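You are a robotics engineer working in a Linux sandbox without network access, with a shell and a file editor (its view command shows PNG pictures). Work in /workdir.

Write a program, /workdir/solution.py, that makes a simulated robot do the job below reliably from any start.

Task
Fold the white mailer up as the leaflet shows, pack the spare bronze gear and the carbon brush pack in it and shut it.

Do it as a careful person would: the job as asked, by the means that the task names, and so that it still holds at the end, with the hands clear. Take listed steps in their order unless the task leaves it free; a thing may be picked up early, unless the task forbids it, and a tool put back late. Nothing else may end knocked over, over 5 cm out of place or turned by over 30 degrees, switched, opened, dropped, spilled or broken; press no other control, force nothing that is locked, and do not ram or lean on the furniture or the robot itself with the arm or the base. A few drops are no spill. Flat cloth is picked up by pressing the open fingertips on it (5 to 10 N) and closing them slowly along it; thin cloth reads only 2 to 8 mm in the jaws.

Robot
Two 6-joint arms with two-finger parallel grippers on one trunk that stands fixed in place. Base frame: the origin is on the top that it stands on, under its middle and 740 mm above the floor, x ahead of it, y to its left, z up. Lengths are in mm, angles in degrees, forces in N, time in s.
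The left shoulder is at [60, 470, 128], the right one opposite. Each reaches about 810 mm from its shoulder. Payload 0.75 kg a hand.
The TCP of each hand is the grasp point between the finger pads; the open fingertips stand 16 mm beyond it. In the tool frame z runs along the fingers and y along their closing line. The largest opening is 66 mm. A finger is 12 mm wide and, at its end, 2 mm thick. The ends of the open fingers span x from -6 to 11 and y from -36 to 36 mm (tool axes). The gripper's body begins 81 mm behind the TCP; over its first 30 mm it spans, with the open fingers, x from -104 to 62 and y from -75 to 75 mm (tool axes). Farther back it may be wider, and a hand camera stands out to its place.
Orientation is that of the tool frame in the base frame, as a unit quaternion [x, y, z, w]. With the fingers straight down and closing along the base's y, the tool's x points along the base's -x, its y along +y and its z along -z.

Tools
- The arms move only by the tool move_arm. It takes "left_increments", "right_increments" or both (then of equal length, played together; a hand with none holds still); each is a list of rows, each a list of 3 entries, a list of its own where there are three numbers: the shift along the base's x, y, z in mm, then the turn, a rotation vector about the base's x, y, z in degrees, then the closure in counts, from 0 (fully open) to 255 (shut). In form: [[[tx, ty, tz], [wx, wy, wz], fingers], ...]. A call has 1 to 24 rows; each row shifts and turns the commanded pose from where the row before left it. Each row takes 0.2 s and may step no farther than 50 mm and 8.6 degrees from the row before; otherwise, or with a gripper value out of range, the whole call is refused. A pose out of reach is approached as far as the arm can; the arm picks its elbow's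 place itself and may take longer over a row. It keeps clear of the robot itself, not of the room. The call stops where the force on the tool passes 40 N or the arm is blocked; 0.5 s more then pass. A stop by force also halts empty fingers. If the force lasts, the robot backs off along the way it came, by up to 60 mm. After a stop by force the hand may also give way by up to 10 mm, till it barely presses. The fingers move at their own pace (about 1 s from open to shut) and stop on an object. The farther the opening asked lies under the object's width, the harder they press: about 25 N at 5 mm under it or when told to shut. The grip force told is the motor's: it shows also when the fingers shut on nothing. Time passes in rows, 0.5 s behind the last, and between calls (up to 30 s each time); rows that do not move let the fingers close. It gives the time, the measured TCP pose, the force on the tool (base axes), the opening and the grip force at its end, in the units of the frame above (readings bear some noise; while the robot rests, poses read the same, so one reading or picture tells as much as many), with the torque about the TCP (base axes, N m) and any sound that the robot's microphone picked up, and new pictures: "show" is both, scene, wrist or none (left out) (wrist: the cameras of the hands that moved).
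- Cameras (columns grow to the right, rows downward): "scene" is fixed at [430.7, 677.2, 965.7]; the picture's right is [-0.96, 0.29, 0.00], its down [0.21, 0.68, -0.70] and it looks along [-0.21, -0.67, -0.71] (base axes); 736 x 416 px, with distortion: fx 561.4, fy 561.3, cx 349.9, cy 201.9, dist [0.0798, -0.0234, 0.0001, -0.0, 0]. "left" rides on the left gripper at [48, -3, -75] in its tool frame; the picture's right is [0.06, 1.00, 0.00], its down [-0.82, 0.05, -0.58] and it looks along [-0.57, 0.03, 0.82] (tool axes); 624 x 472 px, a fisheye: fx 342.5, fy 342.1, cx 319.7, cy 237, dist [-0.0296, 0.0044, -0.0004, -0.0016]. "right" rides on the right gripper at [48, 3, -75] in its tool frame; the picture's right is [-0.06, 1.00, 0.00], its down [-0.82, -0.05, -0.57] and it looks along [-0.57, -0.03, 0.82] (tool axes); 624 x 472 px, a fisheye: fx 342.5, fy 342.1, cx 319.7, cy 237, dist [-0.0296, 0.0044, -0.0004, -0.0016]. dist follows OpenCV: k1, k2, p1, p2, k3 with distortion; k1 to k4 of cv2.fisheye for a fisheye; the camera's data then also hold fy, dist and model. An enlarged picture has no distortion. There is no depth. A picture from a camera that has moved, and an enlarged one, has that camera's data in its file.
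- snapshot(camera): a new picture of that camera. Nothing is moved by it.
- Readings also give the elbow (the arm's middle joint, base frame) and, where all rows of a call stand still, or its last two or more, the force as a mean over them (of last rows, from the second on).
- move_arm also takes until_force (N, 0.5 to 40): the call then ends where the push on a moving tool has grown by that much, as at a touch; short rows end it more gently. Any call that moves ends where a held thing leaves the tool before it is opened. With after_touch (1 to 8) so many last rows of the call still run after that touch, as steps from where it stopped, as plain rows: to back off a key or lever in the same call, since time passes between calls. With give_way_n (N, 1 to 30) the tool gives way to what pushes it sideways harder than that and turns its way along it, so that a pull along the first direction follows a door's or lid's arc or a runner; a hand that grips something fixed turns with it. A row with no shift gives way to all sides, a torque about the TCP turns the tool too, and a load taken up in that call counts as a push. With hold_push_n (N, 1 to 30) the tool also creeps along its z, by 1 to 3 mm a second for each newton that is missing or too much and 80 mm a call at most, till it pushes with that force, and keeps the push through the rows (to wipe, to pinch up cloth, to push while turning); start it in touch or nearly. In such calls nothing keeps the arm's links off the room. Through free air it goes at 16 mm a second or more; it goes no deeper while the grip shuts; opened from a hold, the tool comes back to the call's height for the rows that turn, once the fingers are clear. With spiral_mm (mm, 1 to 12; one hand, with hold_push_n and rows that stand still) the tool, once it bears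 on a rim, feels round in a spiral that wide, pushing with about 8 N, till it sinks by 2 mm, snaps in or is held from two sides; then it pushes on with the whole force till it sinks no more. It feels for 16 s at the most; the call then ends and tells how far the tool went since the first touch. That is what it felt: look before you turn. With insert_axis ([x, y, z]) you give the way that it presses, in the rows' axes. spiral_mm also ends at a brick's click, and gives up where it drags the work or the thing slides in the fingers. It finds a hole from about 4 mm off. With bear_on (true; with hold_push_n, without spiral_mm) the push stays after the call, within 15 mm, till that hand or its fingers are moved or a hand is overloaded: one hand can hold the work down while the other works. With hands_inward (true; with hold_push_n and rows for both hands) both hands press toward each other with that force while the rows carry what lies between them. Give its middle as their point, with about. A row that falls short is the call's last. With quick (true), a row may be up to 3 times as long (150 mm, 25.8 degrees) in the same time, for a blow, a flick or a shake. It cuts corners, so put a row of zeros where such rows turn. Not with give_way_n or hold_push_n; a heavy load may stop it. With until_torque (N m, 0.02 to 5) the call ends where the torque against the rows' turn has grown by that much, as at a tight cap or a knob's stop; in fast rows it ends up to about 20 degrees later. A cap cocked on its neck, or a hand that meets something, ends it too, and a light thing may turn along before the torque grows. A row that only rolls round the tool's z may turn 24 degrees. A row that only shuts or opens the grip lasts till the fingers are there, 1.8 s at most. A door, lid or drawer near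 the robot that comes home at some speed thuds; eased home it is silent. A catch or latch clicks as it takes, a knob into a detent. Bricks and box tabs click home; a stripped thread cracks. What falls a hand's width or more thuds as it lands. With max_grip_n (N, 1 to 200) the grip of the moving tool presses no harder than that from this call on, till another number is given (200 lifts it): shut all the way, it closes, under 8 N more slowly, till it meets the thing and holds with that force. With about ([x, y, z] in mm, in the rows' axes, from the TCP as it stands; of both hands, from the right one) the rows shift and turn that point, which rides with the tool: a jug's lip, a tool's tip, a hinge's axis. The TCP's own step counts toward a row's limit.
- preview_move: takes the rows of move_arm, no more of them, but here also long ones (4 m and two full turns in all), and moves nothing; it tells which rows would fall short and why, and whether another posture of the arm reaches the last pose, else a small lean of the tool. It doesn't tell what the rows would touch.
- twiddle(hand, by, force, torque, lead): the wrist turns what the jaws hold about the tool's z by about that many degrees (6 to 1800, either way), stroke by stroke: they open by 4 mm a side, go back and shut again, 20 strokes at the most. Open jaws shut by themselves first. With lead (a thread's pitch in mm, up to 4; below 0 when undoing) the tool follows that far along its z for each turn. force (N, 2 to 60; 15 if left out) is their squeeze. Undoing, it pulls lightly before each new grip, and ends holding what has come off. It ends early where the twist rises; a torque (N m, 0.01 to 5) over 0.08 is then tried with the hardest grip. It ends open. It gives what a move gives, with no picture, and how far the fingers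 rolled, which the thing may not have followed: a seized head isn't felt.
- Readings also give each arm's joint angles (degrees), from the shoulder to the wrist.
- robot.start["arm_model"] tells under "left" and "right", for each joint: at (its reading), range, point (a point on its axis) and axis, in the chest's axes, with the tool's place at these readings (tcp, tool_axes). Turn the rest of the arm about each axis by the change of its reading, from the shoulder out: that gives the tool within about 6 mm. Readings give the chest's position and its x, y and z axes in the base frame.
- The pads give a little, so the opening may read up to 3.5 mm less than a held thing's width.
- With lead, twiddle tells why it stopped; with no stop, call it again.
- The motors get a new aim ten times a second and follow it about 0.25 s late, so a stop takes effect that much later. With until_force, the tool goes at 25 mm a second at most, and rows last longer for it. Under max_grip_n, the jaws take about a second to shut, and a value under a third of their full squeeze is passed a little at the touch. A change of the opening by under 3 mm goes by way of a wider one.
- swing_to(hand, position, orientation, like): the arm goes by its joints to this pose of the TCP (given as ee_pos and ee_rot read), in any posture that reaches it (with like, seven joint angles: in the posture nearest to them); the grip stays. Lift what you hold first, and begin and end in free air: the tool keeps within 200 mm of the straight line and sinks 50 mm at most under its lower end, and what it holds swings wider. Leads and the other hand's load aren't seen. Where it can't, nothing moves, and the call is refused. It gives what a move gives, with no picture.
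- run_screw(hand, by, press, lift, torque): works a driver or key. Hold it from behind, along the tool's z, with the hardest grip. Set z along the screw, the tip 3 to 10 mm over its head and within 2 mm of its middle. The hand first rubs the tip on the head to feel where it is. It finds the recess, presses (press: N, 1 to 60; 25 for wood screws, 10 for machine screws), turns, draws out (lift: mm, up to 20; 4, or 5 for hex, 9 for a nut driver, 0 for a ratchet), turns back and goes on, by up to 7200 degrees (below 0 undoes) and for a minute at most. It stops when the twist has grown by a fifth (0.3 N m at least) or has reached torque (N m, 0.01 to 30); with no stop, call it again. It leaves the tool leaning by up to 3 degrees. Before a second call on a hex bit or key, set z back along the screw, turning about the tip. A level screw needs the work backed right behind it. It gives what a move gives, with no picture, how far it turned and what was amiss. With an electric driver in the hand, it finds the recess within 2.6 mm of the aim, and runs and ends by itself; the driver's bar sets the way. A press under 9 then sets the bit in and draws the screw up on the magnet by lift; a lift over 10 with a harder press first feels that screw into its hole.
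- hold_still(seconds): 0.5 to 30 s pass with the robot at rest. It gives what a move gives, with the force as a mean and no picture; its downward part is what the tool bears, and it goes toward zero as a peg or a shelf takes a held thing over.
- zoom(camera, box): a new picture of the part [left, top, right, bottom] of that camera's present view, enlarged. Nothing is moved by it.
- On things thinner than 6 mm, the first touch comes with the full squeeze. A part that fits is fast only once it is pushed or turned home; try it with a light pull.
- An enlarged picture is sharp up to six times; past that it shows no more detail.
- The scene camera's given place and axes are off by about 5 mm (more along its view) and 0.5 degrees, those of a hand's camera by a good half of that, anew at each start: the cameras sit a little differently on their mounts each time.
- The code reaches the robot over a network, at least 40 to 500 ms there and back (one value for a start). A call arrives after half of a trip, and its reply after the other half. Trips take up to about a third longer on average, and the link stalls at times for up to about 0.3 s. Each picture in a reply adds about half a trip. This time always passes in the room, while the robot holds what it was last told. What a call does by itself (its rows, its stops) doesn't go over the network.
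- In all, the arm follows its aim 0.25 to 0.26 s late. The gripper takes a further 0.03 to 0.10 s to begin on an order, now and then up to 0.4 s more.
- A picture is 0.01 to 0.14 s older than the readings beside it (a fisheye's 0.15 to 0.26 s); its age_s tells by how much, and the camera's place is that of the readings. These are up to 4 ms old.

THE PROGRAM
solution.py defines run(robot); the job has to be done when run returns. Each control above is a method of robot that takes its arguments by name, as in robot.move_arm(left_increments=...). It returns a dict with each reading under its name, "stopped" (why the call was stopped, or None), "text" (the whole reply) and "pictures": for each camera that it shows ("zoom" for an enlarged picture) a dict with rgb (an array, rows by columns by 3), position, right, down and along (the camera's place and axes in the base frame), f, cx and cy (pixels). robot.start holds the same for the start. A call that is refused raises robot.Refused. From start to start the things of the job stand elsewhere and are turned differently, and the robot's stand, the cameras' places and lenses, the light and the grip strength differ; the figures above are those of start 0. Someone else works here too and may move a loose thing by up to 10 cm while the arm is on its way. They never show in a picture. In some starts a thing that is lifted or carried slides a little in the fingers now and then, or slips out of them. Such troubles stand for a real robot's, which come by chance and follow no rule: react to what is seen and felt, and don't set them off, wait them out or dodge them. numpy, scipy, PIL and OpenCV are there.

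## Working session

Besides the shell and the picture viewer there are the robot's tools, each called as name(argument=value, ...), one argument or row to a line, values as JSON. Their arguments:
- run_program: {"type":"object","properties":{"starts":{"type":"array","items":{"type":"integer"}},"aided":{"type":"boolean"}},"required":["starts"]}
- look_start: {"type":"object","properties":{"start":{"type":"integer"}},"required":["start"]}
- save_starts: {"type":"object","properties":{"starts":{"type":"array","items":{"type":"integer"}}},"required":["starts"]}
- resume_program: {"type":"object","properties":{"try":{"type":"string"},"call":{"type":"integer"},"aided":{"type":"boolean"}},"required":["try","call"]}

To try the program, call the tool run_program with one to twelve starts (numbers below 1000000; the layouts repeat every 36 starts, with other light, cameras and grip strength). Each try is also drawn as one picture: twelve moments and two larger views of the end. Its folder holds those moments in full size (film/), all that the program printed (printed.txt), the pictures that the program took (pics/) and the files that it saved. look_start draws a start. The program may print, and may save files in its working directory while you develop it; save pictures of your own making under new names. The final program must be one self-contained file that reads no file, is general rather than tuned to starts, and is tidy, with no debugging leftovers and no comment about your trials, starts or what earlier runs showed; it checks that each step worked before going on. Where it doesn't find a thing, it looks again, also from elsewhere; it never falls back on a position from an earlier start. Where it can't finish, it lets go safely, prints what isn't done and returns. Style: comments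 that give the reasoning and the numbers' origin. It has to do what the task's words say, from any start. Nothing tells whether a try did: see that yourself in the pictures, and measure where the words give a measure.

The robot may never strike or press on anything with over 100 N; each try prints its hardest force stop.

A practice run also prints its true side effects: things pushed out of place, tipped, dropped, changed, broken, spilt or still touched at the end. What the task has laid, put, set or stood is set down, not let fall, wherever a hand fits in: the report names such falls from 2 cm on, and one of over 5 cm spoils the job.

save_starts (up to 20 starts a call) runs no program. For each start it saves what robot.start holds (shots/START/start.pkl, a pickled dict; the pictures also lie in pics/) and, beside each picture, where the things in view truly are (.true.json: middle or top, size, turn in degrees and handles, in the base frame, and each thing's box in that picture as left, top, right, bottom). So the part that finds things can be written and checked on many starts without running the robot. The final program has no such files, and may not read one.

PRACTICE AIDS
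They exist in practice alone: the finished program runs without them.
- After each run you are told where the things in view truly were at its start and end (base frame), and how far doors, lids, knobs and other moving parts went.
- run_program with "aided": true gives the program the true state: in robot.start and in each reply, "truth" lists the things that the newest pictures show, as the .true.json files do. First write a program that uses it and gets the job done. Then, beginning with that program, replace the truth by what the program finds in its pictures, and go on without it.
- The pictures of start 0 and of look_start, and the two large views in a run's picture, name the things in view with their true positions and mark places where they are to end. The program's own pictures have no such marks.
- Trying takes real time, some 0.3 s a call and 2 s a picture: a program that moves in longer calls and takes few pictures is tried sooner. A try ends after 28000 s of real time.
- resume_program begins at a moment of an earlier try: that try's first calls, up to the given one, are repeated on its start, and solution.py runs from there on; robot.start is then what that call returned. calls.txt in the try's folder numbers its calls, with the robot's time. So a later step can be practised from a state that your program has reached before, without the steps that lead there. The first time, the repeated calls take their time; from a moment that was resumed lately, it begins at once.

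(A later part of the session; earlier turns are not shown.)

```bash
cd /workdir; cat src/62_looking.py src/70_walls.py src/75_hems.py
```

```text
# ---------------------------------------------------------------- looking about
def search(rig, cam, source, yaws):
    """Look for the mailer all over a picture; what was known stays if it isn't found there."""
    tracker = rig.tracker
    known = tracker.state()
    tracker.put(*search_mailer(tracker, cam, source, yaws), 14, 2.5)
    if tracker.update(cam, source):
        return True
    tracker.accept(*known)
    return False


def any_angle(name, low, high, step=20):
    return [{name: angle} for angle in range(low, high + 1, step)]


def read_creases(tracker, cams, doubts):
    """Take pictures in, after trying which of each doubt's guesses they bear out best. False if none of them fits."""
    for guesses in doubts:
        known, merits = tracker.state(), []
        guesses = [{name: tracker.angles()[name] for name in guesses[0]}] + guesses
        for guess in guesses:
            tracker.expect(7, **guess)
            fits = [tracker.match(cam, source) for source, cam in cams.items()]
            merits.append(sum(1.5 * agree - 0.5 * in_view for agree, in_view, _, _ in fits))
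            tracker.accept(*known)
        merits[0] += 4                      # a crease that is out of sight stays as expected
        tracker.expect(7, **guesses[np.argmax(merits)])
        log('   doubt', *guesses[0], [int(g[k]) for g in guesses for k in list(g)[:1]], np.round(np.array(merits) - max(merits)).astype(int))  # DEV
    return any([tracker.update(cam, source) for source, cam in cams.items()])


def locate(rig, *sources, doubts=()):
    """Bring the mailer's place and creases up to date. It may have slid far, or someone may have moved it."""
    tracker, cams = rig.tracker, {source: rig.picture(source) for source in sources}
    known = tracker.state()
    debug_state(rig)  # DEV
    if read_creases(tracker, cams, doubts):
        return
    for source in ('scene', *sources):
        tracker.accept(*known)
        cam = cams.get(source) or rig.picture(source)
        place = search_mailer(tracker, cam, source, tracker.x[2] + np.radians(np.arange(-45, 46, 3)))
        if np.linalg.norm(place[:2] - tracker.x[:2]) < 170:
            tracker.put(*place, 8, 2.5)
            tracker.update(cam, source, 0.4)
            if read_creases(tracker, cams, doubts):
                return
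    tracker.accept(*known)
    raise Trouble('the mailer is not to be seen')


def overlooking(hand, x=220, y=265):
    """High over the hand's own side of the table, with its camera looking straight down (base frame)."""
    return Aim((x, SIDE[hand] * y, 235), pointing(spin(EY, 25) @ EZ, -EX), OPEN)


def note_parts(rig, cam, source):
    """Remember the parts that a picture shows well. The scene camera is far off, so its word only fills gaps."""
    for name, (place, score) in spot_parts(rig.tracker, cam, source).items():
        if name not in rig.places if source == 'scene' else score > .7:
            rig.places[name] = place


def find_blank(rig):
    """Find the flat blank with the arms drawn aside; where that fails, look from other places."""
    yaws = np.radians(np.arange(0, 360, 3.0))
    for x, y in ((220, 265), (300, 400), (200, 150)):
        rig.move(frame=BASE, **{hand: overlooking(hand, x, y) for hand in HANDS})
        if any(search(rig, rig.picture(source), source, yaws) for source in ('scene', *HANDS)):
            return
    raise Trouble('the mailer is not to be seen')


def squared_up(rig):
    """The mailer's frame, turned square to the robot and kept off the mast: for poses that only look."""
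    x, y = rig.tracker.x[:2]
    return turn(EZ, np.pi / 2), np.array([max(x, 185), min(y, 100), 0])


def calibrate(rig):
    """The readings are off by degrees. Views of the blank from postures like those of the work show by how much."""
    frame = squared_up(rig)
    for i, (u, v, z, lean, toward, camera) in enumerate(((135, 10, 150, 0, 0, 0), (120, -20, 110, 25, 0, 70), (130, 20, 100, 30, 0, -70),
                                                         (125, -60, 90, 25, -45, 0), (160, 0, 70, 25, 0, 0))):
        rig.move(frame=frame, **{hand: Aim((u * s, v, z), leaning(hand, lean, toward, camera), OPEN) for hand, s in SIDE.items()})
        for hand in HANDS:
            cam = rig.picture(hand)
            if i in (0, 4):
                rig.tracker.see_fingers(cam, hand)
            rig.tracker.update(cam, hand)
    for h in HANDS:  # DEV
        c = rig.arms[h].calibration; log(h, np.degrees(c[:10]), c[10:13], np.degrees(c[13:]))  # DEV


# ---------------------------------------------------------------- front and back wall, ears
def look_over(rig, doubts=()):
    """Both hands look at the mailer from beside its ends."""
    rig.move(frame=squared_up(rig), **{hand: Aim((170 * s, 0, 110), leaning(hand, 20, 0, 90), OPEN) for hand, s in SIDE.items()})
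    locate(rig, *HANDS, doubts=doubts)


def look_in(rig, doubts=()):
    """Both hands look at the half-made box from its front corners."""
    rig.move(**{hand: Aim((160 * s, -20, 95), leaning(hand, 25, 0, 45), OPEN) for hand, s in SIDE.items()})
    locate(rig, *HANDS, doubts=doubts)


def dragging_point(rig, hand):
    """Where a hand can press on the flat blank: on the end flap, unless the mast or its own shoulder is too near."""
    (M, origin), s = rig.tracker.frame(), SIDE[hand]
    for u, v in ((170, 20), (125, 0), (103, -72)):
        point = origin + M @ (u * s, v, 0)
        if np.linalg.norm(point) > 150 and np.linalg.norm((point - rig.arms[hand].points[0])[:2]) > 245:
            break
    return u * s, v


def drag(rig, place, slack=1.0):
    """Slide the blank to this place under a fingertip at each end."""
    for _ in range(5):
        start = rig.tracker.x[PLACE].copy()
        way = np.array(place) - start
        if np.all(np.abs(way) < slack * np.array([4, 10, np.radians(2)])):
            return
        aims = {hand: pressing(dragging_point(rig, hand), leaning(hand, 15, 0, 90), 7) for hand in HANDS}
        rig.move(**{hand: a[0] for hand, a in aims.items()})
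        rig.move(step=5, **{hand: a[1:] for hand, a in aims.items()})
        before = [rig.local(hand)[0] for hand in HANDS]
        paths = {}
        for hand, a in aims.items():
            path = paths[hand] = [a[2].moved(*rig.tracker.frame(start + t * way)) for t in np.linspace(0, 1, 7)]
            for aim, last in zip(path[1:], path):
                aim.force += 0.35 * 7 * unit(aim.tip - last.tip + 1e-6)     # the table's friction
        rig.move(step=12, frame=BASE, **paths)
        after = [rig.arms[hand].pose()[0] for hand in HANDS]
        yaw = np.arctan2(*(after[0] - after[1])[1::-1]) - np.arctan2(*(before[0] - before[1])[1::-1])
        middle = np.mean(after, 0) - turn(EZ, yaw) @ np.mean(before, 0)
        rig.tracker.put(middle[0], middle[1], yaw, 4, 1.5)
        for hand in HANDS:
            rig.goal[hand].tip[:2] = rig.arms[hand].pose()[0][:2]
        lift(rig, 30, *HANDS)
        look_over(rig)
    raise Trouble('the blank could not be slid into place')


def raise_front_wall(rig):
    """Bend the front wall over as far as it goes; it springs back to nearly upright."""
    steep, shallow = leaning('right', 15, -90, 0), pointing(spin(EX, 33) @ (-sind(12), 0, cosd(12)), -EX)
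    holder = leaning('left', 33, 0, -90)
    wall = Flap('front', (-42, -106.2), (0, 1), 57.2, 2.6)
    rig.move(right=lower_finger((-42, -112, 30), steep), left=[Aim((100, 20, 80), leaning('left', 25, 0, 0), SHUT), Aim((15, 33, 30), holder)])
    hold_down(rig, 'left', (15, 33), holder, 15)
    get_under(rig, 'right', wall, steep, shallow)
    rig.move(right=wall.sweep(shallow, (45, 10), *[(a, 12) for a in (60, 75, 90, 110, 130)]), step=14, touch=HANDS)
    wall.stiffness = 2.0
    rig.move(right=wall.sweep(shallow, (145, 12), (160, 12), (170, 12)), step=8, touch=HANDS)
    rig.move(right=wall.path(shallow, *[(a, 12) for a in (150, 125, 100, 75, 60)], (60, -25)), step=25)
    rig.tracker.expect(5, **{'front': 77, 'front ear+': -18, 'front ear-': -18})
    rig.tracker.may_have_slid(2, 1)
    lift(rig, 90, *HANDS)
    rig.move(left=Aim((150, 0, 100), leaning('left', 25, 0, 0), OPEN))


def raise_back_wall(rig):
    """The back wall has no free edge: lift it by the lid's wing, then press on it from behind."""
    holder = leaning('left', 33, 0, 90)
    steep, shallow = leaning('right', 15, 0, 90), pointing(spin(EX, 18) @ (-sind(33), 0, cosd(33)), EY)
    wing = Flap('wing-', (-120, 162), (1, 0), 48.4, 0.8)
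    rig.move(left=Aim((70, 150, 90), holder, SHUT), right=lower_finger((-124, 162, 60), steep))
    hold_down(rig, 'left', (50, 162), holder, 15)
    get_under(rig, 'right', wing, steep, shallow)

    rig.move(step=8, touch=HANDS, right=[by_finger(on_panel('wing-', (u, 162, 0), **{'wing-': a}), shallow, w, -EX)
                                        for u, a, w in ((-110, 40, 55), (-107, 48, 35))] + [at_wing(0, 14)])
    if rig.grip('right', SHUT) < 0.9:       # one layer of card reads about 2 mm
        raise Trouble('the wing is not between the fingers')
    checkpoint(rig, 'bw')  # DEV
    swing_lid(rig)


def at_wing(back, opening=0.0, out=0.0):
    """The right hand at its wing, leaning outward; the wing's own crease makes up the difference."""
    along = -spin(EX, 0.6 * max(0, back - 100)) @ leaning('right', 42, -25, 0)[:, 2]
    bend = np.degrees(np.arctan2(along @ spin(EX, back) @ EZ, -along[0]))
    R, t = panel_poses({'back': back, 'wing-': bend})['wing-']
    return Aim(R @ (-106, 162, CARD / 2) + t + out * along, tool_axes(-along, R[:, 2]), closure(opening))


def behind_wall(back, u=-60, off=1.0, push=0.0):
    """The right hand's shut fingertips behind the back wall, with the hand kept behind the lid."""
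    lean, toward, v = (np.interp(back, (60, 100, 125, 150), values)
                       for values in ((64, 48, 30, 14), (48, 68, 80, 90), (128, 116, 97, 96)))
    R = pointing(-leaning('right', lean, toward, 0)[:, 2], -EX)
    return Aim(on_panel('back', (u, v, -off), back=back), R, SHUT, push * spin(EX, back) @ EZ)


def swing_lid(rig):
    holder = leaning('left', 35, -35, 90)
    lift(rig, 25, 'left')
    rig.move(left=Aim((62, 10, 30), holder))
    hold_down(rig, 'left', (62, 10), holder, 15)
    rig.move(step=18, touch=HANDS, right=[at_wing(a) for a in (*range(10, 91, 10), 75, 60, 50, 43)])
    rig.ease('right')
    lift(rig, 40, 'left')
    holder = leaning('left', 30, 0, 0)
    rig.move(left=[Aim((140, 0, 50), leaning('left', 33, 0, 80)), Aim((185, 14, 35), holder, closure(50))])
    hold_down(rig, 'left', (185, 14), holder, 16, closure(50))
    rig.move(step=18, touch=HANDS, right=[at_wing(a) for a in range(55, 146, 10)])
    rig.move(step=25, right=[at_wing(a) for a in (130, 115, 100, 85, 70)] + [at_wing(70, 30), at_wing(70, 45, 50)])
    rig.tracker.expect(6, **{'back': 67, 'wing-': 15})
    rig.tracker.expect(4, lid=0)
    rig.tracker.may_have_slid(3, 1.5)
    checkpoint(rig, 'bv')  # DEV
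    rig.move(right=[Aim((-190, 70, 130), leaning('right', 15, 0, 90)), Aim((-190, 80, 110), leaning('right', 15, 90, 10), OPEN)])
    rig.look('right')
    rig.move(right=[behind_wall(110, -190, 50), behind_wall(80, -180, 30), behind_wall(60, -160, 10), behind_wall(60, -60, 10)])
    rig.move(step=10, touch=HANDS, right=[behind_wall(a, push=min(1.5, (a - 60) / 30)) for a in range(65, 136, 10)])
    checkpoint(rig, 'bu')  # DEV
    rig.move(step=6, touch=HANDS, right=[behind_wall(a, push=f) for a, f in ((143, 4), (149, 10), (153, 19))])
    rig.move(step=15, right=[behind_wall(a) for a in (148, 135, 120, 105, 90, 75)] + [behind_wall(72, -170, 15)])
    rig.tracker.expect(5, **{'back': 77, 'back ear+': -11, 'back ear-': -11})
    rig.tracker.may_have_slid(3, 2)
    rig.move(right=[behind_wall(110, -190, 50), Aim((-190, 80, 110), leaning('right', 15, 90, 10))])
    lift(rig, 90, 'left')


def hold_far_end(rig, hand):
    """Hold the blank by its flat end flap, out of the other hand's way; two fingertips keep it from turning."""
    R, at = leaning(hand, 35, 0, 0), (115 * SIDE[hand], -3)
    rig.move(**{hand: Aim(flat(at, 0) - 70 * R[:, 2], R, closure(54))})
    hold_down(rig, hand, at, R, 15, closure(54))


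# The hand's lean, its direction and that of its camera as an ear goes round: its rail must pass the lid's wing.
EAR_TILTS = {'back': ((46, 46, 46, 35, 38), (-15, -30, -45, -58, -55), (28, 18, 45, 62, 72)),
             'front': ((36, 36, 35, 33, 31), (-22, -22, -18, -12, 0), (95, 95, 95, 95, 95))}


def at_ear(hand, wall, wall_angle, angle, off=4.0, out=35.0, up=9.0, push=False):
    """Shut fingertips low on an ear's outer face: pushed higher up, it would tip its wall instead of folding."""
    s, ear = SIDE[hand], wall + ' ear' + SIGN[hand]
    hand_axes = leaning(hand, *(np.interp(angle, (-8, 20, 60, 100, 150), values) for values in EAR_TILTS[wall]))
    R, t = panel_poses({wall: wall_angle, ear: angle})[ear]
    point = R @ (s * (80 + out), (49 + up) * (1 if wall == 'back' else -1), -off) + t
    point[2] = max(point[2], 9)             # or the slanting fingertip's corner would catch on the table
    return Aim(point, hand_axes, SHUT, push * R[:, 2] * 1.3 * bending(max(angle, 0)) / out)


def fold_ear(rig, hand, wall):
    """Sweep an ear nearly against its wall; it springs back to a little short of square."""
    ear = wall + ' ear' + SIGN[hand]
    w, e = (rig.tracker.angles()[name] for name in (wall, ear))
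    start = at_ear(hand, wall, w, e, off=34 if wall == 'back' else 22, up=14)
    away = SIDE[hand] * 35 * EX
    rig.move(**{hand: [Aim(start.tip + away + 40 * EZ, start.R, SHUT), Aim(start.tip + away, start.R)]})
    rig.move(step=12, **{hand: start})
    rig.move(step=10, touch=HANDS, **{hand: [at_ear(hand, wall, w + 2, a, push=True) for a in np.linspace(e, 150 if wall == 'back' else 164, 12)]})
    back = [at_ear(hand, wall, w, a) for a in (125, 100, 75, 55)]
    rig.move(step=20, **{hand: back + [Aim(back[-1].tip + away + 30 * EZ, back[-1].R)]})
    rig.tracker.expect(7, **{ear: 85})
    rig.tracker.expect(5, **{wall: w - 7})
    rig.tracker.may_have_slid(2, 1)


def lying(hand, edge, opening, push=0.0, lean=57):
    """Slanting fingers laid across an upright edge at the hand's end, turned so that the hand clears the wing."""
    R = leaning(hand, lean, 0, 0)
    under = cosd(19) * R[:, 0] + sind(19) * R[:, 2]         # the fingers' lower side; they taper by 19 degrees
    R = spin(under, 20 * SIDE[hand]) @ R
    return Aim(edge + 22 * R[:, 2] - 13 * R[:, 0], R, closure(min(66, opening)), -push * EZ)


def on_ears(hand, front, back, above=0.0, push=0.0):
    """One finger on the sloping top edge of each folded ear, with the walls at these angles."""
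    a, b = (on_panel(wall + ' ear' + SIGN[hand], (114 * SIDE[hand], v, CARD / 2),
                     **{wall: angle, wall + ' ear' + SIGN[hand]: 88})
            for wall, angle, v in (('front', front, -94.2), ('back', back, 94.2)))
    return lying(hand, (a + b) / 2 + above * EZ, cosd(20) * (b[1] - a[1]) - 12, push)


def brace_walls(rig, hand):
    """Pressed down and drawn together, the ears pull both walls upright, and their tips hold the blank down."""
    walls = np.array([rig.tracker.angles()[name] for name in ('front', 'back')])
    over = on_ears(hand, *walls, 15)
    rig.move(**{hand: [Aim(over.tip - 45 * over.R[:, 2] - 5 * EZ, over.R, over.grip), over]})
    rig.move(step=4, touch=HANDS, **{hand: [on_ears(hand, *walls, 0, 3)]
                                     + [on_ears(hand, *(walls + t * (92 - walls)), 0, 6) for t in np.linspace(0, 1, 6)]
                                     + [on_ears(hand, 92, 92, 0, 15)]})
    rig.tracker.expect(3, front=90, back=90)
    rig.tracker.may_have_slid(2, 1)


def withdraw(rig, hand):
    """Lift slanting fingers off what they lie on, and draw them back."""
    lift(rig, rig.goal[hand].tip[2] + 25, hand)
    rig.move(**{hand: Aim((150 * SIDE[hand], -20, 95), leaning(hand, 25, 0, 45), OPEN)})


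# ---------------------------------------------------------------- side walls
class Hem:
    """One side wall (outer wall, narrow top, inner wall with its tab) and the hand that rolls it over."""
    V = -25         # this far toward the front, the hand's small camera stays clear of the standing lid

    latched = False

    def __init__(self, rig, hand):
        self.rig, self.hand, self.s = rig, hand, SIDE[hand]
        self.names = [part + SIGN[hand] for part in ('outer', 'top', 'inner')]

    def axes(self, lean):
        return leaning(self.hand, lean, 0, 90)

    def point(self, angles, along, z=CARD / 2):
        """The point of the inner wall that lies this far from its crease."""
        return on_panel(self.names[2], (self.s * (148.1 + along), self.V, z), **dict(zip(self.names, angles)))

    def move(self, step, *aims, **more):
        return self.rig.move(step=step, touch=HANDS, **{self.hand: list(aims)}, **more)

    def held(self, *angles, strut=0.0):
        """The inner wall between the jaws, pushed along the outer wall toward the floor's crease."""
        push = strut * np.array([-self.s * cosd(angles[0]), 0, -sind(angles[0])])
        return Aim(self.point(angles, 13), self.axes(90 - sum(angles)), SHUT, push)

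    def grasp(self):
        flap = Flap(self.names[2], (202.7 * self.s, self.V), (-self.s, 0), 57, 1.0, behind=self.names[:2])
        get_under(self.rig, self.hand, flap, self.axes(15), self.axes(33))
        R = self.axes(35)
        self.move(10, *[by_finger(self.point((o, 3, i), along, 0), R, opening, self.s * EX)
                        for o, i, along, opening in ((6, 38, 44, 66), (9, 42, 35, 52), (10, 42, 24, 38), (10, 42, 14, 24))])
        self.move(4, Aim(self.point((12, 3, 40), 13), R, closure(14)))
        if self.rig.grip(self.hand, SHUT) < 0.9:
            raise Trouble('the inner wall is not between the fingers')

    def reach(self):
        """How far the fingertips are from the floor's crease."""
        return np.linalg.norm((self.rig.local(self.hand)[0] - (83.3 * self.s, 0, CARD / 2))[::2])

    def break_top(self):
        """Left to itself, the inner crease takes all the bend. Pushed end-on, the narrow top buckles instead."""
        self.move(12, self.held(35, 5, 40), self.held(65, 3, 25), self.held(96, 0, 10))
        checkpoint(self.rig, 'g' + self.hand[0])  # DEV
        self.move(12, self.held(70, 8, 35), self.held(54, 12, 56, strut=3))
        self.move(6, self.held(54, 14, 58, strut=7))
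        start = self.reach()
        for newton in (11, 14, 16, 18, 20):
            self.move(3, self.held(54, 20, 54, strut=newton))
            log('   r', round(self.reach() - start, 1))  # DEV
            if self.reach() < start - 8:
                break
        checkpoint(self.rig, 'h' + self.hand[0])  # DEV
        self.move(12, self.held(50, 85, -5), self.held(45, 65, 0))
        R, point = self.axes(-18), self.point((45, 65, 0), 13)
        self.rig.move(step=20, **{self.hand: [Aim(point - back * R[:, 2], R, closure(opening))
                                              for back, opening in ((0, 25), (20, 50), (55, 62))]})

    def outer(self, u, z, opening, lean):
        return by_finger(np.array([self.s * u, self.V, z]), self.axes(lean), opening, self.s * EX)

    def astride(self, height, top, inner, along):
        """One fingertip on the upright outer wall, the other on the back of the inner wall."""
        a, b = np.array([85.3 * self.s, self.V, height]), self.point((90, top, inner), along, -.5)
        lean = np.degrees(np.arctan2(b[2] - a[2], abs(b[0] - a[0])))
        return Aim((a + b) / 2, self.axes(lean), closure(np.linalg.norm(b - a)))

    def roll(self):
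        """The outer finger stands the wall up while the inner one rolls the inner wall over the ears and down."""
        self.rig.move(step=25, **{self.hand: [self.outer(175, 95, 62, 20), self.outer(185, 45, 62, 33)]})
        self.move(10, self.outer(160, 45, 62, 33), self.outer(118, 44, 49, 33))
        self.move(10, self.outer(100, 44, 47, 33), self.outer(85.3, 44, 47, 31))
        self.move(7, self.astride(40, 70, 45, 36))
        self.move(7, self.astride(30, 78, 58, 40))
        checkpoint(self.rig, 'o' + self.hand[0])  # DEV
        self.move(7, self.astride(17, 86, 72, 47))
        checkpoint(self.rig, 'p' + self.hand[0])  # DEV
        self.move(4, Aim((77.5 * self.s, self.V, 13), self.axes(0), closure(17)))

    def latch(self):
        """Pinched against the ears, the tab stands over its slot, and a little drag downward sends it home."""
        self.rig.clicks = 0
        for path in ([(9, 13), (7, 11), (7, 8)], [(13, 22), (6, 22), (6, 10)], [(13, 16), (4, 16), (4, 6)]):
            self.move(4, *[Aim((78 * self.s, self.V, z), self.axes(0), closure(w)) for w, z in path])
            if self.rig.clicks:
                break
        self.move(10, *[Aim((80 * self.s, self.V, z), self.axes(0), closure(w)) for w, z in ((14, 14), (30, 18), (45, 80))])
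        if not self.rig.clicks:
            raise Trouble("a side wall's tab has not clicked into its slot")
        self.latched = True
        self.rig.tracker.expect(1, **dict(zip(self.names, (89.5, 83, 96.5))))
        self.rig.tracker.expect(.5, **{wall + ' ear' + SIGN[self.hand]: 89.5 for wall in ('front', 'back')})
        self.rig.tracker.may_have_slid(3, 1.5)

    def hold(self):
        """Hold the box down by this finished wall."""
        top = np.array([80 * self.s, -5, 61.5])
        over = lying(self.hand, top + 15 * EZ, 45, lean=66)
        self.rig.move(**{self.hand: [Aim(over.tip - 20 * over.R[:, 2] + 10 * EZ, over.R, over.grip), over]})
        self.move(5, lying(self.hand, top + 2 * EZ, 45, lean=66), lying(self.hand, top, 45, 15, 66))
```

```bash
cd /workdir; cat src/45_finding.py src/90_job.py src/80_lid.py; cat dev/debug.py dev/off.py
```

```text
# ---------------------------------------------------------------- finding things anywhere on the table
GRID = 4.0
TABLE = np.stack(np.meshgrid(np.arange(-280, 600, GRID), np.arange(-560, 560, GRID), 0, indexing='ij'), -1)[:, :, 0]


def project(points, cam, pose):
    """Pixel places; what lies behind the camera goes outside the picture."""
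    return np.where(((points - pose[0]) @ pose[1][:, 2] > 20)[..., None], cam.project(points, pose), -1e3)


def search_mailer(tracker, cam, source, yaws):
    """The place (x, y, yaw) at which the mailer's outline, as it is folded now, best fits a picture's edges."""
    pose = tracker.camera_pose(cam, source)
    px = project(TABLE + CARD * EZ, cam, pose)
    light, clear = (sample(image, px) for image in edge_images(cam.rgb))
    slopes = (np.gradient(light, axis=0) + 1j * np.gradient(light, axis=1)) * (cv2.erode(clear, np.ones((3, 3))) > .99)[..., None]
    slopes /= np.maximum(np.abs(slopes), .1)
    # Squared, a slope is the same whichever side of the edge is the brighter.
    signed, unsigned = slopes[..., 0], (slopes ** 2).mean(-1)
    maps = [cv2.GaussianBlur(image, (0, 0), 1) for image in (signed.real, signed.imag, unsigned.real, unsigned.imag)]

    def shadow(points):                     # where the line of sight through them meets the table, as x + iy
        return (pose[0] + (points - pose[0]) * (pose[0][2] - CARD) / (pose[0][2] - points[:, 2:]))[:, :2] @ [1, 1j]

    best, x, half = (-1, None), tracker.x.copy(), 80
    for x[2] in yaws:
        points, tangents, normals, _, kinds = tracker.edges(x, pose[0])
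        at, along = (shadow(points) - x[:2] @ [1, 1j]) / GRID, shadow(points + tangents) - shadow(points)
        cell = np.rint(np.c_[at.real, at.imag]).astype(int) + half
        used = (np.abs(cell - half) <= half).all(1)
        inward, across = -normals[:, :2] * (kinds == BRIGHT)[:, None], -np.exp(2j * np.angle(along)) * (kinds == PLAIN)
        kernel = np.zeros((4, 2 * half + 1, 2 * half + 1), np.float32)
        kernel[:, cell[used, 0], cell[used, 1]] = np.c_[inward, across.real, across.imag][used].T
        score = sum(cv2.filter2D(image, -1, k, borderType=cv2.BORDER_CONSTANT) for image, k in zip(maps, kernel) if k.any())
        cell = np.unravel_index(score.argmax(), score.shape)
        if score[cell] > best[0]:
            best = score[cell], (*TABLE[cell][:2], x[2])
    log('   search', source, np.round(best[0]), np.array(best[1]) * [1, 1, 57.3])  # DEV
    return best[1]


def table_edge(tracker, cams):
    """The x at which the top ends: there the red of wood drops to that of the floor, all along a straight line."""
    xs, steps = np.arange(270, 480, 2.0), []
    for hand, cam in cams.items():
        ys = np.arange(-150, 151, 10.0) + cam.p[1]
        px = project(np.stack(np.meshgrid(xs, ys, 0), -1)[:, :, 0], cam, tracker.camera_pose(cam, hand))
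        red, clear = sample(np.log(cam.rgb[..., 0].astype(np.float32) + 20), px), sample(edge_images(cam.rgb)[1], px) > .9
        steps.append(np.where(clear[:, :-4] & clear[:, 4:], np.clip(red[:, :-4] - red[:, 4:], -.5, .5), 0))
    step = np.vstack(steps).mean(0)
    first = np.argmax(step > .7 * step.max())
    log('   edge', xs[2:-2][first], step.max())  # DEV
    return np.average(xs[2:-2][first:first + 4], weights=np.maximum(step[first:first + 4], 1e-3)) if step.max() > .15 else None


def yellowness(rgb):
    """1 where a picture is clearly yellower than the wooden top, or glares as bronze does; 0 on the top itself."""
    red, green, blue = np.moveaxis(np.log(cv2.GaussianBlur(rgb.astype(np.float32), (0, 0), .7) + 10), -1, 0)
    yellow = (red + green) / 2 - blue
    wood = (yellow > .15) & (yellow < .8) & (red > green) & (red > np.log(90))
    if wood.mean() < .02:
        return np.zeros_like(red)
    top = np.median(yellow[wood])
    glare = np.clip(green - np.percentile(green[wood], 90) - .08, 0, 1) * (yellow > .6 * top)
    return np.clip((yellow - top - .1) / .25 + glare / .15, 0, 1)


class Part:
    """A thing to be packed: its outline from above, its height, the width it is gripped by, its place in the box."""

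    def __init__(self, name, outline, height, width, yaws, berth):
        self.name, self.outline = name, outline_samples(np.array(outline, float), gap=3)
        self.height, self.width, self.yaws, self.berth = height, width, np.radians(yaws), berth

    def fit(self, cam, pose, like, place):
        """The place (x, y, yaw) near this one where the silhouette stands out most, and by how much (0 to 1)."""
        place, yaws = np.array([place[0], place[1], 0.0]), self.yaws
        for count, mm, off in ((4, 3.0, 5), (3, 1.0, 2.5)):
            shifts = mm * np.arange(-count, count + 1)
            tries = place + np.stack(np.meshgrid(shifts, shifts, yaws), -1).reshape(-1, 3)
            turns = np.exp(1j * tries[:, 2:])
            at = tries[:, :1] + 1j * tries[:, 1:2] + turns * (self.outline[:, :2] @ [1, 1j])
            out = turns * (self.outline[:, 2:] @ [1, 1j])
            z = self.height * (((pose[0][:2] @ [1, 1j] - at) / out).real < 0)     # the near side shows its foot
            inner, outer = (sample(like, project(np.stack([p.real, p.imag, z], -1), cam, pose))
                            for p in (at - off * out, at + off * out))
            score = (inner - outer).mean(1)
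            place, yaws = tries[score.argmax()], (yaws - yaws.mean()) / 12
        return place, score.max()


# Sizes were measured on rectified pictures (mm).
GEAR = Part('gear', [23 * np.array([cosd(a), sind(a)]) for a in range(0, 360, 15)], 16, 46, [0], 27)
PACK = Part('brush pack', [(26, 18), (-26, 18), (-26, -18), (26, -18)], 17, 35, range(0, 180, 10), -27)
PARTS = (GEAR, PACK)


def spot_parts(tracker, cam, source):
    """name -> (place, score) of the parts that a picture shows. A blob is the part whose shape fits it better."""
    pose, like = tracker.camera_pose(cam, source), yellowness(cam.rgb)
    px = project(TABLE + 10 * EZ, cam, pose)
    radius = GRID * np.hypot(*np.indices((25, 25)) - 12)
    core, ring = radius < 19, (radius > 39) & (radius < 48)
    blobs = cv2.filter2D(sample(like, px), -1, core / core.sum() - 2.5 * ring / ring.sum()) * (TABLE[..., 0] < 440)
    found = {}
    for _ in range(6):
        cell = np.unravel_index(blobs.argmax(), blobs.shape)
        if blobs[cell] < .4:
            break
        blobs[np.linalg.norm(TABLE - TABLE[cell], axis=-1) < 40] = 0
        place, score, name = max((part.fit(cam, pose, like, TABLE[cell]) + (part.name,) for part in PARTS), key=lambda f: f[1])
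        if score > found.get(name, (None, .47))[1]:         # a yellow stripe on the floor scores about 0.4
            found[name] = place, score
    log('   spot', source, *[f'{n} {p[0] * [1, 1, 57.3]} {p[1]:.2f}' for n, p in found.items()])  # DEV
    return found


# ---------------------------------------------------------------- the job
# The blank is worked on at three places (x, y, yaw) midway between the arms: where its front edge is surely on the
# table; where the lid can rise past the mast's foot (50 mm round the origin); where both arms reach all of the box.
FRONT_PLACE, BACK_PLACE, BOX_PLACE = (188, 5, np.pi / 2), (303, 5, np.pi / 2), (215, 5, np.pi / 2)
WALLS = [any_angle(wall, 0, 100) for wall in ('front', 'back')]
LID = [any_angle('lid', -20, 100), any_angle('flap', -20, 140), any_angle('wing+', -20, 140), any_angle('wing-', -20, 140)]


def ears(hand):
    return [any_angle(wall + ' ear' + SIGN[hand], -40, 140) for wall in ('back', 'front')]


def within(rig, low, high, *names):
    return all(low <= rig.tracker.angles()[name] <= high for name in names)


def let_go(rig):
    """After a mishap: take the load off, set a carried part down, open a little, draw back and go out to the sides."""
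    def tolerate(action, *arguments, **more):
        try:
            action(*arguments, **more)
        except Trouble:
            pass

    for hand in HANDS:
        rig.ease(hand)
    if rig.carrying and holds(rig):
        goal = rig.goal['right']
        tolerate(rig.move, frame=BASE, step=6, options={'until_force': 12}, right=Aim(flat(goal.tip, GRIP_HEIGHT), goal.R))
    rig.carrying = False
    for hand in sorted(HANDS, key=lambda hand: -rig.goal[hand].tip[2]):         # the lower hand holds the box
        goal, grip = rig.goal[hand], closure(min(66, rig.arms[hand].width + 14))
        tolerate(rig.move, frame=BASE, step=15, **{hand: [Aim(goal.tip + 2 * EZ, goal.R, grip),
                                                          Aim(goal.tip + 6 * EZ - 75 * goal.R[:, 2], goal.R)]})
        tip, R = rig.local(hand)
        out = np.array([SIDE[hand] * max(190, SIDE[hand] * tip[0]), tip[1], max(tip[2], 90)])
        tolerate(rig.move, **{hand: [Aim(out, R), Aim(out, leaning(hand, 20, 0, 60))]})
    rig.tracker.may_have_slid(8, 3)


def see_to(rig, what, action, look, doubts, done, tries=4):
    """Do a step, look, and do it again as long as it hasn't worked. A mishap may have changed any crease."""
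    for _ in range(tries):
        more = []
        try:
            action()
        except Trouble as trouble:
            print(f'{what}: {trouble}')
            log('NOTE', what, trouble)  # DEV
            let_go(rig)
            more = [doubt for doubt in rig.touched if doubt not in doubts]
        look(rig, more + doubts)
        rig.touched += [doubt for doubt in doubts if doubt not in rig.touched]
        checkpoint(rig, what.replace('the ', '').replace(' ', '_'))  # DEV
        if done():
            return
    raise Trouble(f'{what} has not worked')


def get_ready(rig):
    find_blank(rig)
    if abs(rig.tracker.x[2] - np.pi / 2) > 1.2:
        raise Trouble('the blank lies the wrong way round')
    calibrate(rig)
    see_to(rig, 'making room', lambda: clear_away(rig, [FRONT_PLACE, BACK_PLACE]), look_over, [], lambda: len(rig.places) == 2)


def raise_walls(rig):
    def front():
        drag(rig, FRONT_PLACE)
        checkpoint(rig, 'F')  # DEV
        raise_front_wall(rig)

    def back():
        drag(rig, BACK_PLACE)
        checkpoint(rig, 'B')  # DEV
        raise_back_wall(rig)

    see_to(rig, 'the front wall', front, look_over, WALLS[:1], lambda: within(rig, 64, 100, 'front'))
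    see_to(rig, 'the back wall', back, look_over, [WALLS[1], LID[0], LID[3]], lambda: within(rig, 64, 100, 'back'))


def fold_ears(rig, hand):
    def open_ears():
        return [wall for wall in ('back', 'front') if not within(rig, 72, 180, wall + ' ear' + SIGN[hand])]

    def fold():
        drag(rig, BOX_PLACE, 3)
        hold_far_end(rig, OTHER[hand])
        for wall in open_ears():
            fold_ear(rig, hand, wall)
        lift(rig, 40, OTHER[hand])

    see_to(rig, f'the {hand} ears', fold, look_in, ears(hand) + [LID[2 if hand == 'left' else 3]], lambda: not open_ears())


def roll_side_wall(rig, hand):
    other, hem = OTHER[hand], Hem(rig, hand)

    def roll():
        rig.move(**{hand: lower_finger((207 * SIDE[hand], -20, 60), hem.axes(15))})
        if hand == 'right':
            brace_walls(rig, other)
        else:
            Hem(rig, other).hold()
        if rig.tracker.angles()[hem.names[1]] < 40:
            hem.grasp()
            hem.break_top()
        hem.roll()
        hem.latch()
        withdraw(rig, other)

    states = [dict(zip(hem.names, angles)) for angles in
              ((0, 0, 0), (8, 3, 25), (30, 5, 30), (50, 5, 30), (45, 60, 10), (55, 55, 55), (70, 60, 80), (89.5, 83, 96.5))]
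    see_to(rig, f'the {hand} side wall', roll, look_in, [states], lambda: hem.latched and within(rig, 84, 96, hem.names[0]))


def pack_parts(rig):
    for part in PARTS:
        see_to(rig, f'the {part.name}', lambda: pack(rig, part), look_for_parts, [], lambda: in_box(rig, part))


def shut_box(rig):
    see_to(rig, 'the wings', lambda: fold_wings(rig), look_in, LID,
           lambda: within(rig, 78, 125, 'wing+', 'wing-') and within(rig, 50, 100, 'flap'), 1)
    see_to(rig, 'the lid', lambda: shut_lid(rig), look_in, LID, lambda: within(rig, 84, 100, 'lid'), 1)


STEPS = (('find the things', get_ready),
         ('raise the front and back wall', raise_walls),
         ('fold the ears in', lambda rig: [fold_ears(rig, hand) for hand in ('right', 'left')]),
         ('roll the side walls over', lambda rig: [roll_side_wall(rig, hand) for hand in ('right', 'left')]),
         ('pack the gear and the brush pack', pack_parts),
         ('shut the lid', shut_box))


def run(robot):
    rig = Rig(robot)
    for i, (_, step) in enumerate(STEPS):
        try:
            step(rig)
        except (Trouble, robot.Refused) as trouble:
            print(f'Stopped: {trouble}. Not done:', '; '.join(name for name, _ in STEPS[i:]))
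            log('Trouble', trouble)  # DEV
            let_go(rig)
            return
    print('The mailer is folded, packed and shut.')
    log('NOTE done')  # DEV


# ---------------------------------------------------------------- the lid
def at_lid(hand, angles, opening=0.0, out=0.0, push=0.0):
    """A hand astride the standing lid, from the side; it can hold the box down through it."""
    R = leaning(hand, 62, 0, 180)
    return Aim(on_panel('lid', (SIDE[hand] * 46, 160, CARD / 2), **angles) - out * R[:, 2], R, closure(opening), -push * EZ)


def fold_wing(rig, hand, angles):
    """Sweep a wing round with the front finger until it lies against the lid, with the other finger behind that.

    Pinched flat like this, it springs back to about square, and then finds its way into the box by itself.
    """
    s, wing, R = SIDE[hand], 'wing' + SIGN[hand], leaning(hand, 62, 0, 180)
    behind = on_panel('lid', (60 * s, 160, -1), **angles)[1]

    def at(angle, off=1.0, out=40.0, slack=4.0):
        point = on_panel(wing, (s * (71.6 + out), 160, -off), **{**angles, wing: angle})
        return by_finger(point, R, max(behind + slack - point[1], 25 if angle < 90 else 0), -EY)

    start = at(angles[wing], 16)
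    rig.move(**{hand: [Aim(start.tip + (45 * s, -25, 10), R, start.grip), Aim(start.tip + 30 * s * EX, R), start]})
    rig.move(step=10, touch=HANDS, **{hand: [at(a, out=44) for a in range(15, 91, 15) if a > angles[wing]] + [at(a) for a in (105, 120)]
                                      + [at(135, 1, 36), at(150, 1, 33, 2), at(165, 1, 30, 0)]})
    if rig.grip(hand, SHUT) < 4.3:          # two layers of card read about 6 mm, one about 2
        raise Trouble('a wing is not between the fingers')


def at_flap(angles, flap, opening=0.0, out=0.0):
    """The right hand, level, at the side edge of the tuck flap."""
    R, t = panel_poses({**angles, 'flap': flap})['flap']
    return Aim(R @ (-56 - out, 226, CARD / 2) + t, np.column_stack([R[:, 1], np.cross(EX, R[:, 1]), EX]), closure(opening))


def fold_flap(rig, angles):
    """Turn the tuck flap well past square. It keeps about half of that, and its spring later holds the lid shut."""
    first = at_flap(angles, 0, 40, 40)
    rig.move(right=[Aim(first.tip + (-40, -20, 10), leaning('right', 55, -15, 130), first.grip), first])
    rig.move(step=15, right=at_flap(angles, 0, 40))
    if rig.grip('right', SHUT) < 0.9:
        raise Trouble('the tuck flap is not between the fingers')
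    rig.move(step=12, touch=HANDS, right=[at_flap(angles, a) for a in range(20, 141, 20)])
    rig.move(step=20, touch=HANDS, right=[at_flap(angles, a) for a in (110, 85, 68)] + [at_flap(angles, 68, 25), at_flap(angles, 68, 30, 45)])
    rig.move(right=Aim((-165, 15, 150), leaning('right', 70, 0, 180)))
    rig.tracker.expect(7, flap=68)


def fold_wings(rig):
    """One hand backs the lid while the other folds its wing; the lid would tilt before a wing bends."""
    angles = rig.tracker.angles()
    rig.move(left=[Aim((150, 10, 140), leaning('left', 55, -15, 130), closure(40)), at_lid('left', angles, 40, 95), at_lid('left', angles, 40, 70)])
    rig.move(step=15, left=at_lid('left', angles, 40))
    rig.grip('left', SHUT)
    rig.move(step=5, left=at_lid('left', angles, push=9))
    if angles['flap'] < 50:
        fold_flap(rig, angles)
    else:
        rig.move(right=Aim((-165, 15, 150), leaning('right', 70, 0, 180)))
    checkpoint(rig, 'f')  # DEV
    fold_wing(rig, 'right', angles)
    rig.move(step=15, touch=HANDS, left=[at_lid('left', angles), at_lid('left', angles, 25), at_lid('left', angles, 30, 95)],
             right=Aim(rig.local('right')[0], leaning('right', 62, 0, 180), SHUT, -9 * EZ))
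    checkpoint(rig, 'v')  # DEV
    fold_wing(rig, 'left', angles)
    rig.ease('right')
    paths = {}
    for hand in HANDS:
        rear = at_lid(hand, angles).tip + 5 * EY
        paths[hand] = [by_finger(rear + SIDE[hand] * out * EX, leaning(hand, 62, 0, 180), opening, EY)
                       for out, opening in ((0, 12), (5, 32), (20, 50), (45, 60), (90, 60))]
    rig.move(step=15, touch=HANDS, **paths)
    rig.move(**{hand: [Aim((145 * s, 0, 115), leaning(hand, 50, -15, 120)), Aim((150 * s, -20, 115), leaning(hand, 25, 0, 60), OPEN)]
                for hand, s in SIDE.items()})
    rig.tracker.expect(7, **{'wing+': 95, 'wing-': 95})
    rig.tracker.expect(4, lid=angles['lid'])
    rig.tracker.may_have_slid(3, 2)


def astride_lid(angles, rise, flap, above=0.0, off=0.0, push=0.0):
    """The right hand's fingertips on the lid, which rises by this angle, and on its flap."""
    angles = {**angles, 'lid': 180 - angles['back'] - rise, 'flap': flap}
    a, b = on_panel('lid', (-5, 172, -above), **angles), on_panel('flap', (-5, 232, -off), **angles)
    R = leaning('right', np.degrees(np.arctan2(a[2] - b[2], a[1] - b[1])), -90, 0)
    return Aim((a + b) / 2, R, closure(min(66, np.linalg.norm(a - b))), push * unit(on_panel('back', (-5, 107, 0), **angles) - b))


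def on_lid(angles, rise, opening, lean, above=0.0, push=0.0):
    """The right hand's rear fingertip on the lid's back; the hand leans toward the front."""
    point = on_panel('lid', (-5, 172, -above), **{**angles, 'lid': 180 - angles['back'] - rise})
    aim = by_finger(point, leaning('right', lean, -90, 0), opening, EY)
    aim.force = -push * EZ
    return aim


def shut_lid(rig):
    angles = rig.tracker.angles()
    rise, flap = 180 - angles['back'] - angles['lid'], angles['flap']
    # The creases would tip the light box over, so two fingertips hold it down, just outside the wing's way.
    R, top = leaning('left', 70, 0, 0), np.array([79, 12, 66.5])
    over = on_lid(angles, rise, 0, -3, 20)
    rig.move(left=Aim(top + (10, 0, 14), R, closure(55)),
             right=[Aim((-130, 50, 190), leaning('right', 10, 0, 0), SHUT), Aim(over.tip + 55 * EZ, over.R), over])
    rig.move(step=5, left=[Aim(top + 2 * EZ, R), Aim(top, R, force=-15 * EZ)])
    checkpoint(rig, 'p')  # DEV
    rig.move(step=10, touch=HANDS, right=[on_lid(angles, r, 0, lean, above) for r, lean, above in ((rise, -5, 8), (75, -15, 3), (60, -25, 1), (44, -33, 0))]
             + [on_lid(angles, 43, 50, -33), astride_lid(angles, 45, flap, 0, 5)])
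    see(rig, 'zoom', w=110, at=(0, 0, 80))  # DEV
    rig.move(step=5, touch=HANDS, right=[astride_lid(angles, 45, f) for f in (80, 96, 114)])
    see(rig, 'zoom', w=110, at=(0, 0, 80))  # DEV
    checkpoint(rig, 'q')  # DEV
    rig.move(step=4, touch=HANDS, right=[astride_lid(angles, r, 114) for r in (38, 32, 27, 23)])
    see(rig, 'zoom', w=110)  # DEV
    checkpoint(rig, 'r')  # DEV
    rig.move(step=6, touch=HANDS, right=[on_lid(angles, *place) for place in
                                         ((22, 55, 25, 0, 1), (18, 66, 8, 0, 2), (10, 66, 0, 0, 2), (0, 66, -5, 0, 3), (-3, 66, -5, 0, 4))])
    see(rig, 'zoom', w=110)  # DEV
    checkpoint(rig, 's')  # DEV
    rig.move(step=8, right=[on_lid(angles, 0, 66, -5, above) for above in (3, 25, 70)])
    rig.move(right=Aim((-150, -20, 130), leaning('right', 25, 0, 45)))
    withdraw(rig, 'left')
    rig.tracker.expect(3, lid=90, flap=88, **{'wing+': 90, 'wing-': 90})
    rig.tracker.may_have_slid(3, 2)


# ---------------------------------------------------------------- DEV harness
import pickle, os, traceback, time
T0 = time.time()
np.set_printoptions(precision=1, suppress=True, linewidth=170)
DBG = dict(calls=0, truth={}, fresh=set(), n=0)
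def log(*a):
    with open('log.txt', 'a') as f: print(*a, file=f)
SHORT = {'front wall': 'front', 'back wall': 'back', 'lid': 'lid', 'tuck flap': 'flap'}
for _k, _s in (('right', '+'), ('left', '-')):
    SHORT.update({_k + ' front ear': 'front ear' + _s, _k + ' back ear': 'back ear' + _s, _k + ' outer wall': 'outer' + _s,
                  _k + ' wall top': 'top' + _s, _k + ' inner wall': 'inner' + _s, _k + ' lid wing': 'wing' + _s})
def abbr(n): return n.replace('front ear', 'fe').replace('back ear', 'be').replace('outer', 'o').replace('inner', 'i').replace('top', 't').replace('wing', 'w')
def debug_call(rig, tool):
    DBG['calls'] += 1; DBG['clock'] = rig.reply.get('clock', DBG.get('clock'))
    DBG['fresh'] = set()
    for t in rig.reply.get('truth', []):
        DBG['truth'][t['name']] = t; DBG['fresh'].add(t['name'])
    for l in rig.reply['text'].split('\n'):
        if not l.startswith(('clock', 'left_', 'right_', 'chest', 'left joints', 'right joints', 'stops so far')) and 'times; it has' not in l and l.strip() not in ('', 'taken') and not l.startswith('taken'):
            log('   !', l[:200])
def truth_line():
    o = []
    for n in DBG['truth']:
        t = DBG['truth'][n]
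        if n not in DBG['fresh']: continue
        if n == 'white mailer':
            m = f"M({t['centre'][0]:.0f},{t['centre'][1]:.0f},{t['centre'][2]:.0f}) y{t['yaw']:.0f} t{t['tilt']}"
            if m != DBG.get('m'): DBG['m'] = m; o.insert(0, m)
        elif 'now' in t and abs(t['now'] - DBG.setdefault('told', {}).get(n, 0)) > .9: DBG['told'][n] = t['now']; o.append(f"{abbr(SHORT[n[13:]])}={t['now']:.0f}")
    return ' '.join(o)
def debug_move(rig, paths):
    M, c = rig.tracker.frame(); o = f"#{DBG['calls']} {DBG['clock']:.0f}s/{time.time() - T0:.0f}"
    for h in paths:
        a = rig.arms[h]
        o += f" {h[0].upper()}{rig.local(h)[0]} e{M.T @ (a.pose()[0] - rig.goal[h].tip)} F{np.round(M.T @ a.force).astype(int)}" + (f" w{a.width}" if 0.3 < a.width < 65 else '') + (f' q{np.degrees(a.q[3:]).astype(int)}' if a.q[4] < .3 else '')
    log(o, '|', truth_line())
    with open('rec.pkl', 'ab') as f:
        pickle.dump({h: (a.q, a.command, a.force, a.side, DBG['calls']) for h, a in rig.arms.items() if h in paths}, f)
def debug_match(tr, cam, source, agree, in_view, good, x):
    sd = np.sqrt(np.diag(tr.P))
    log(f"#{DBG['calls']} match {source} {agree}/{in_view} {'ok' if good else 'BAD'} ({x[0]:.1f},{x[1]:.1f}) y{np.degrees(x[2]):.1f} sd{sd[:2]}",
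        ' '.join(f'{abbr(n)}={a:.0f}~{s:.0f}' for n, a, s in zip(HINGES, x[CREASES], sd[CREASES]) if abs(a) > 3), '|', truth_line())
    im = cv2.resize(cam.rgb[:, :, ::-1], None, fx=1, fy=1)
    px = tr.linearise(cam, source, np.r_[x, np.zeros(6)] if source != 'scene' else x)[0]
    for p in px: cv2.circle(im, (int(p[0] * 16), int(p[1] * 16)), 14, (0, 0, 255), -1, cv2.LINE_AA, 4)
    cv2.imwrite(f"m{DBG['calls']:03d}_{source}.jpg", im)
def debug_picture(rig, cam, source):
    if source != 'scene': np.save(f"q{DBG['calls']:03d}.npy", cam.q)
def debug_state(rig):
    pickle.dump(rig.tracker.state(), open(f"x{DBG['calls']:03d}.pkl", 'wb'))
def checkpoint(rig, name):
    if len(name) > 3: see(rig, 'zoom', w=130)
    r, rep = rig.robot, rig.reply; rig.robot = rig.reply = None
    st = dict(rig.__dict__); st['arms'] = {h: a.__dict__ for h, a in rig.arms.items()}; st['goal'] = {h: (g.tip, g.R, g.grip, g.force) for h, g in rig.goal.items()}; st['tracker'] = {k: v for k, v in rig.tracker.__dict__.items() if k != 'arms'}
    pickle.dump((st, DBG), open(f'ck_{name}.pkl', 'wb')); rig.robot, rig.reply = r, rep
    T = DBG['truth']; m = T.get('white mailer')
    state = ' '.join(f"{abbr(SHORT[n[13:]])}={t['now']:.0f}" for n, t in sorted(T.items()) if abs(t.get('now', 0)) > 2.5)
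    log(f"== checkpoint {name} call {DBG['calls']} {DBG['clock']:.0f}s", f"M({m['centre'][0]:.0f},{m['centre'][1]:.0f}) y{m['yaw']:.0f}" if m else '', state)
def restore(robot, path):
    st, d = pickle.load(open(path, 'rb')); DBG.update(d); DBG['told'] = {}; DBG['m'] = ''
    rig = Rig.__new__(Rig); rig.__dict__.update(st); rig.robot, rig.reply = robot, robot.start
    rig.goal = {h: Aim(*(g if len(g) > 2 else (*g, 0))) for h, g in st['goal'].items()}
    rig.arms = {}
    for h in HANDS:
        a = rig.arms[h] = Arm.__new__(Arm); a.__dict__.update(st['arms'][h])
    rig.tracker = Tracker.__new__(Tracker); rig.tracker.__dict__.update(st['tracker']); rig.tracker.arms = rig.arms
    return rig
def truth_place(rig, mm=1., deg=.5):
    t = DBG['truth']['white mailer']; rig.tracker.put(t['centre'][0], t['centre'][1], np.radians(t['yaw']), mm, deg)
def see(rig, *src, w=170, at=(0, 30, 30)):
    """pictures for me: zoom on the mailer, hand cameras"""
    for s in src or ('zoom',):
        if s == 'zoom':
            if 'scene' not in DBG: DBG['scene'] = rig.call('snapshot', camera='scene')['pictures']['scene']
            c = Camera(DBG['scene']); M, o = rig.tracker.frame(); P = o + M @ np.array(at, float)
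            x, y = c.project(P); r = w * 1.5 * c.f[0] / np.linalg.norm(P - c.p)
            rig.call('zoom', camera='scene', box=[int(max(0, x - r)), int(max(0, y - r * .565)), int(min(736, x + r)), int(min(416, y + r * .565))])
        else: rig.call('snapshot', camera=s)
        log(f"#{DBG['calls']} see {s} |", truth_line())
def guarded(f):
    def run(robot):
        for t in robot.start.get('truth', []): DBG['truth'][t['name']] = t
        try: f(robot)
        except Exception: log(traceback.format_exc()[-900:]); print('EXC')
    return run
# offline helpers: exec the library, load a checkpoint
import glob,os,pickle,sys
os.chdir('/tmp')
exec(''.join(open(f).read() for f in sorted(glob.glob('/workdir/src/*.py')))+open('/workdir/dev/debug.py').read()+open('/workdir/dev/common.py').read())
class FR:
    def __init__(s,n=32): s.start=pickle.load(open(f'/workdir/shots/{n}/start.pkl','rb'))
import json
def loadcam(p,rig=None,h=None):
    c=json.load(open(p[:-4]+'.json')); c['rgb']=cv2.imread(p)[:,:,::-1].copy(); cam=Camera(c)
    if h:   # joint angles from the camera's pose
        arm=rig.arms[h]; st=rig.robot.start; c0=Camera(st['pictures'][h]); a0=Arm(st,h); p0,R0=a0.forward(a0.q)[:2]
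        Rm=R0.T@c0.R; pm=R0.T@(c0.p-p0); R=cam.R@Rm.T; p=cam.p-R@pm; q=arm.q.copy()
        for i in range(60):
            p1,R1,J=arm.forward(q)[:3]; W=np.array([1,1,1,200,200,200.]); J=J*W[:,None]
            d=np.linalg.solve(J.T@J+4*np.eye(6),J.T@(W*np.r_[p-p1,log_rot(R@R1.T)])); q+=d*min(1,.3/(abs(d).max()+1e-12))
        cam.q=q
    return cam
def runcam(run,n,src):
    cam=loadcam(f'/workdir/runs/{run}/pics/{n:03d}_{src}.png')
    if src!='scene': cam.q=np.load(f'/workdir/runs/{run}/q{n:03d}.npy')
    return cam
def runrig(run,n=None,ck='cal'):
    rig=restore(FR(0),sorted(glob.glob(f'/workdir/runs/{run}/ck_*.pkl'))[0])
    if n: rig.tracker.accept(*pickle.load(open(f'/workdir/runs/{run}/x{n:03d}.pkl','rb')))
    return rig
```

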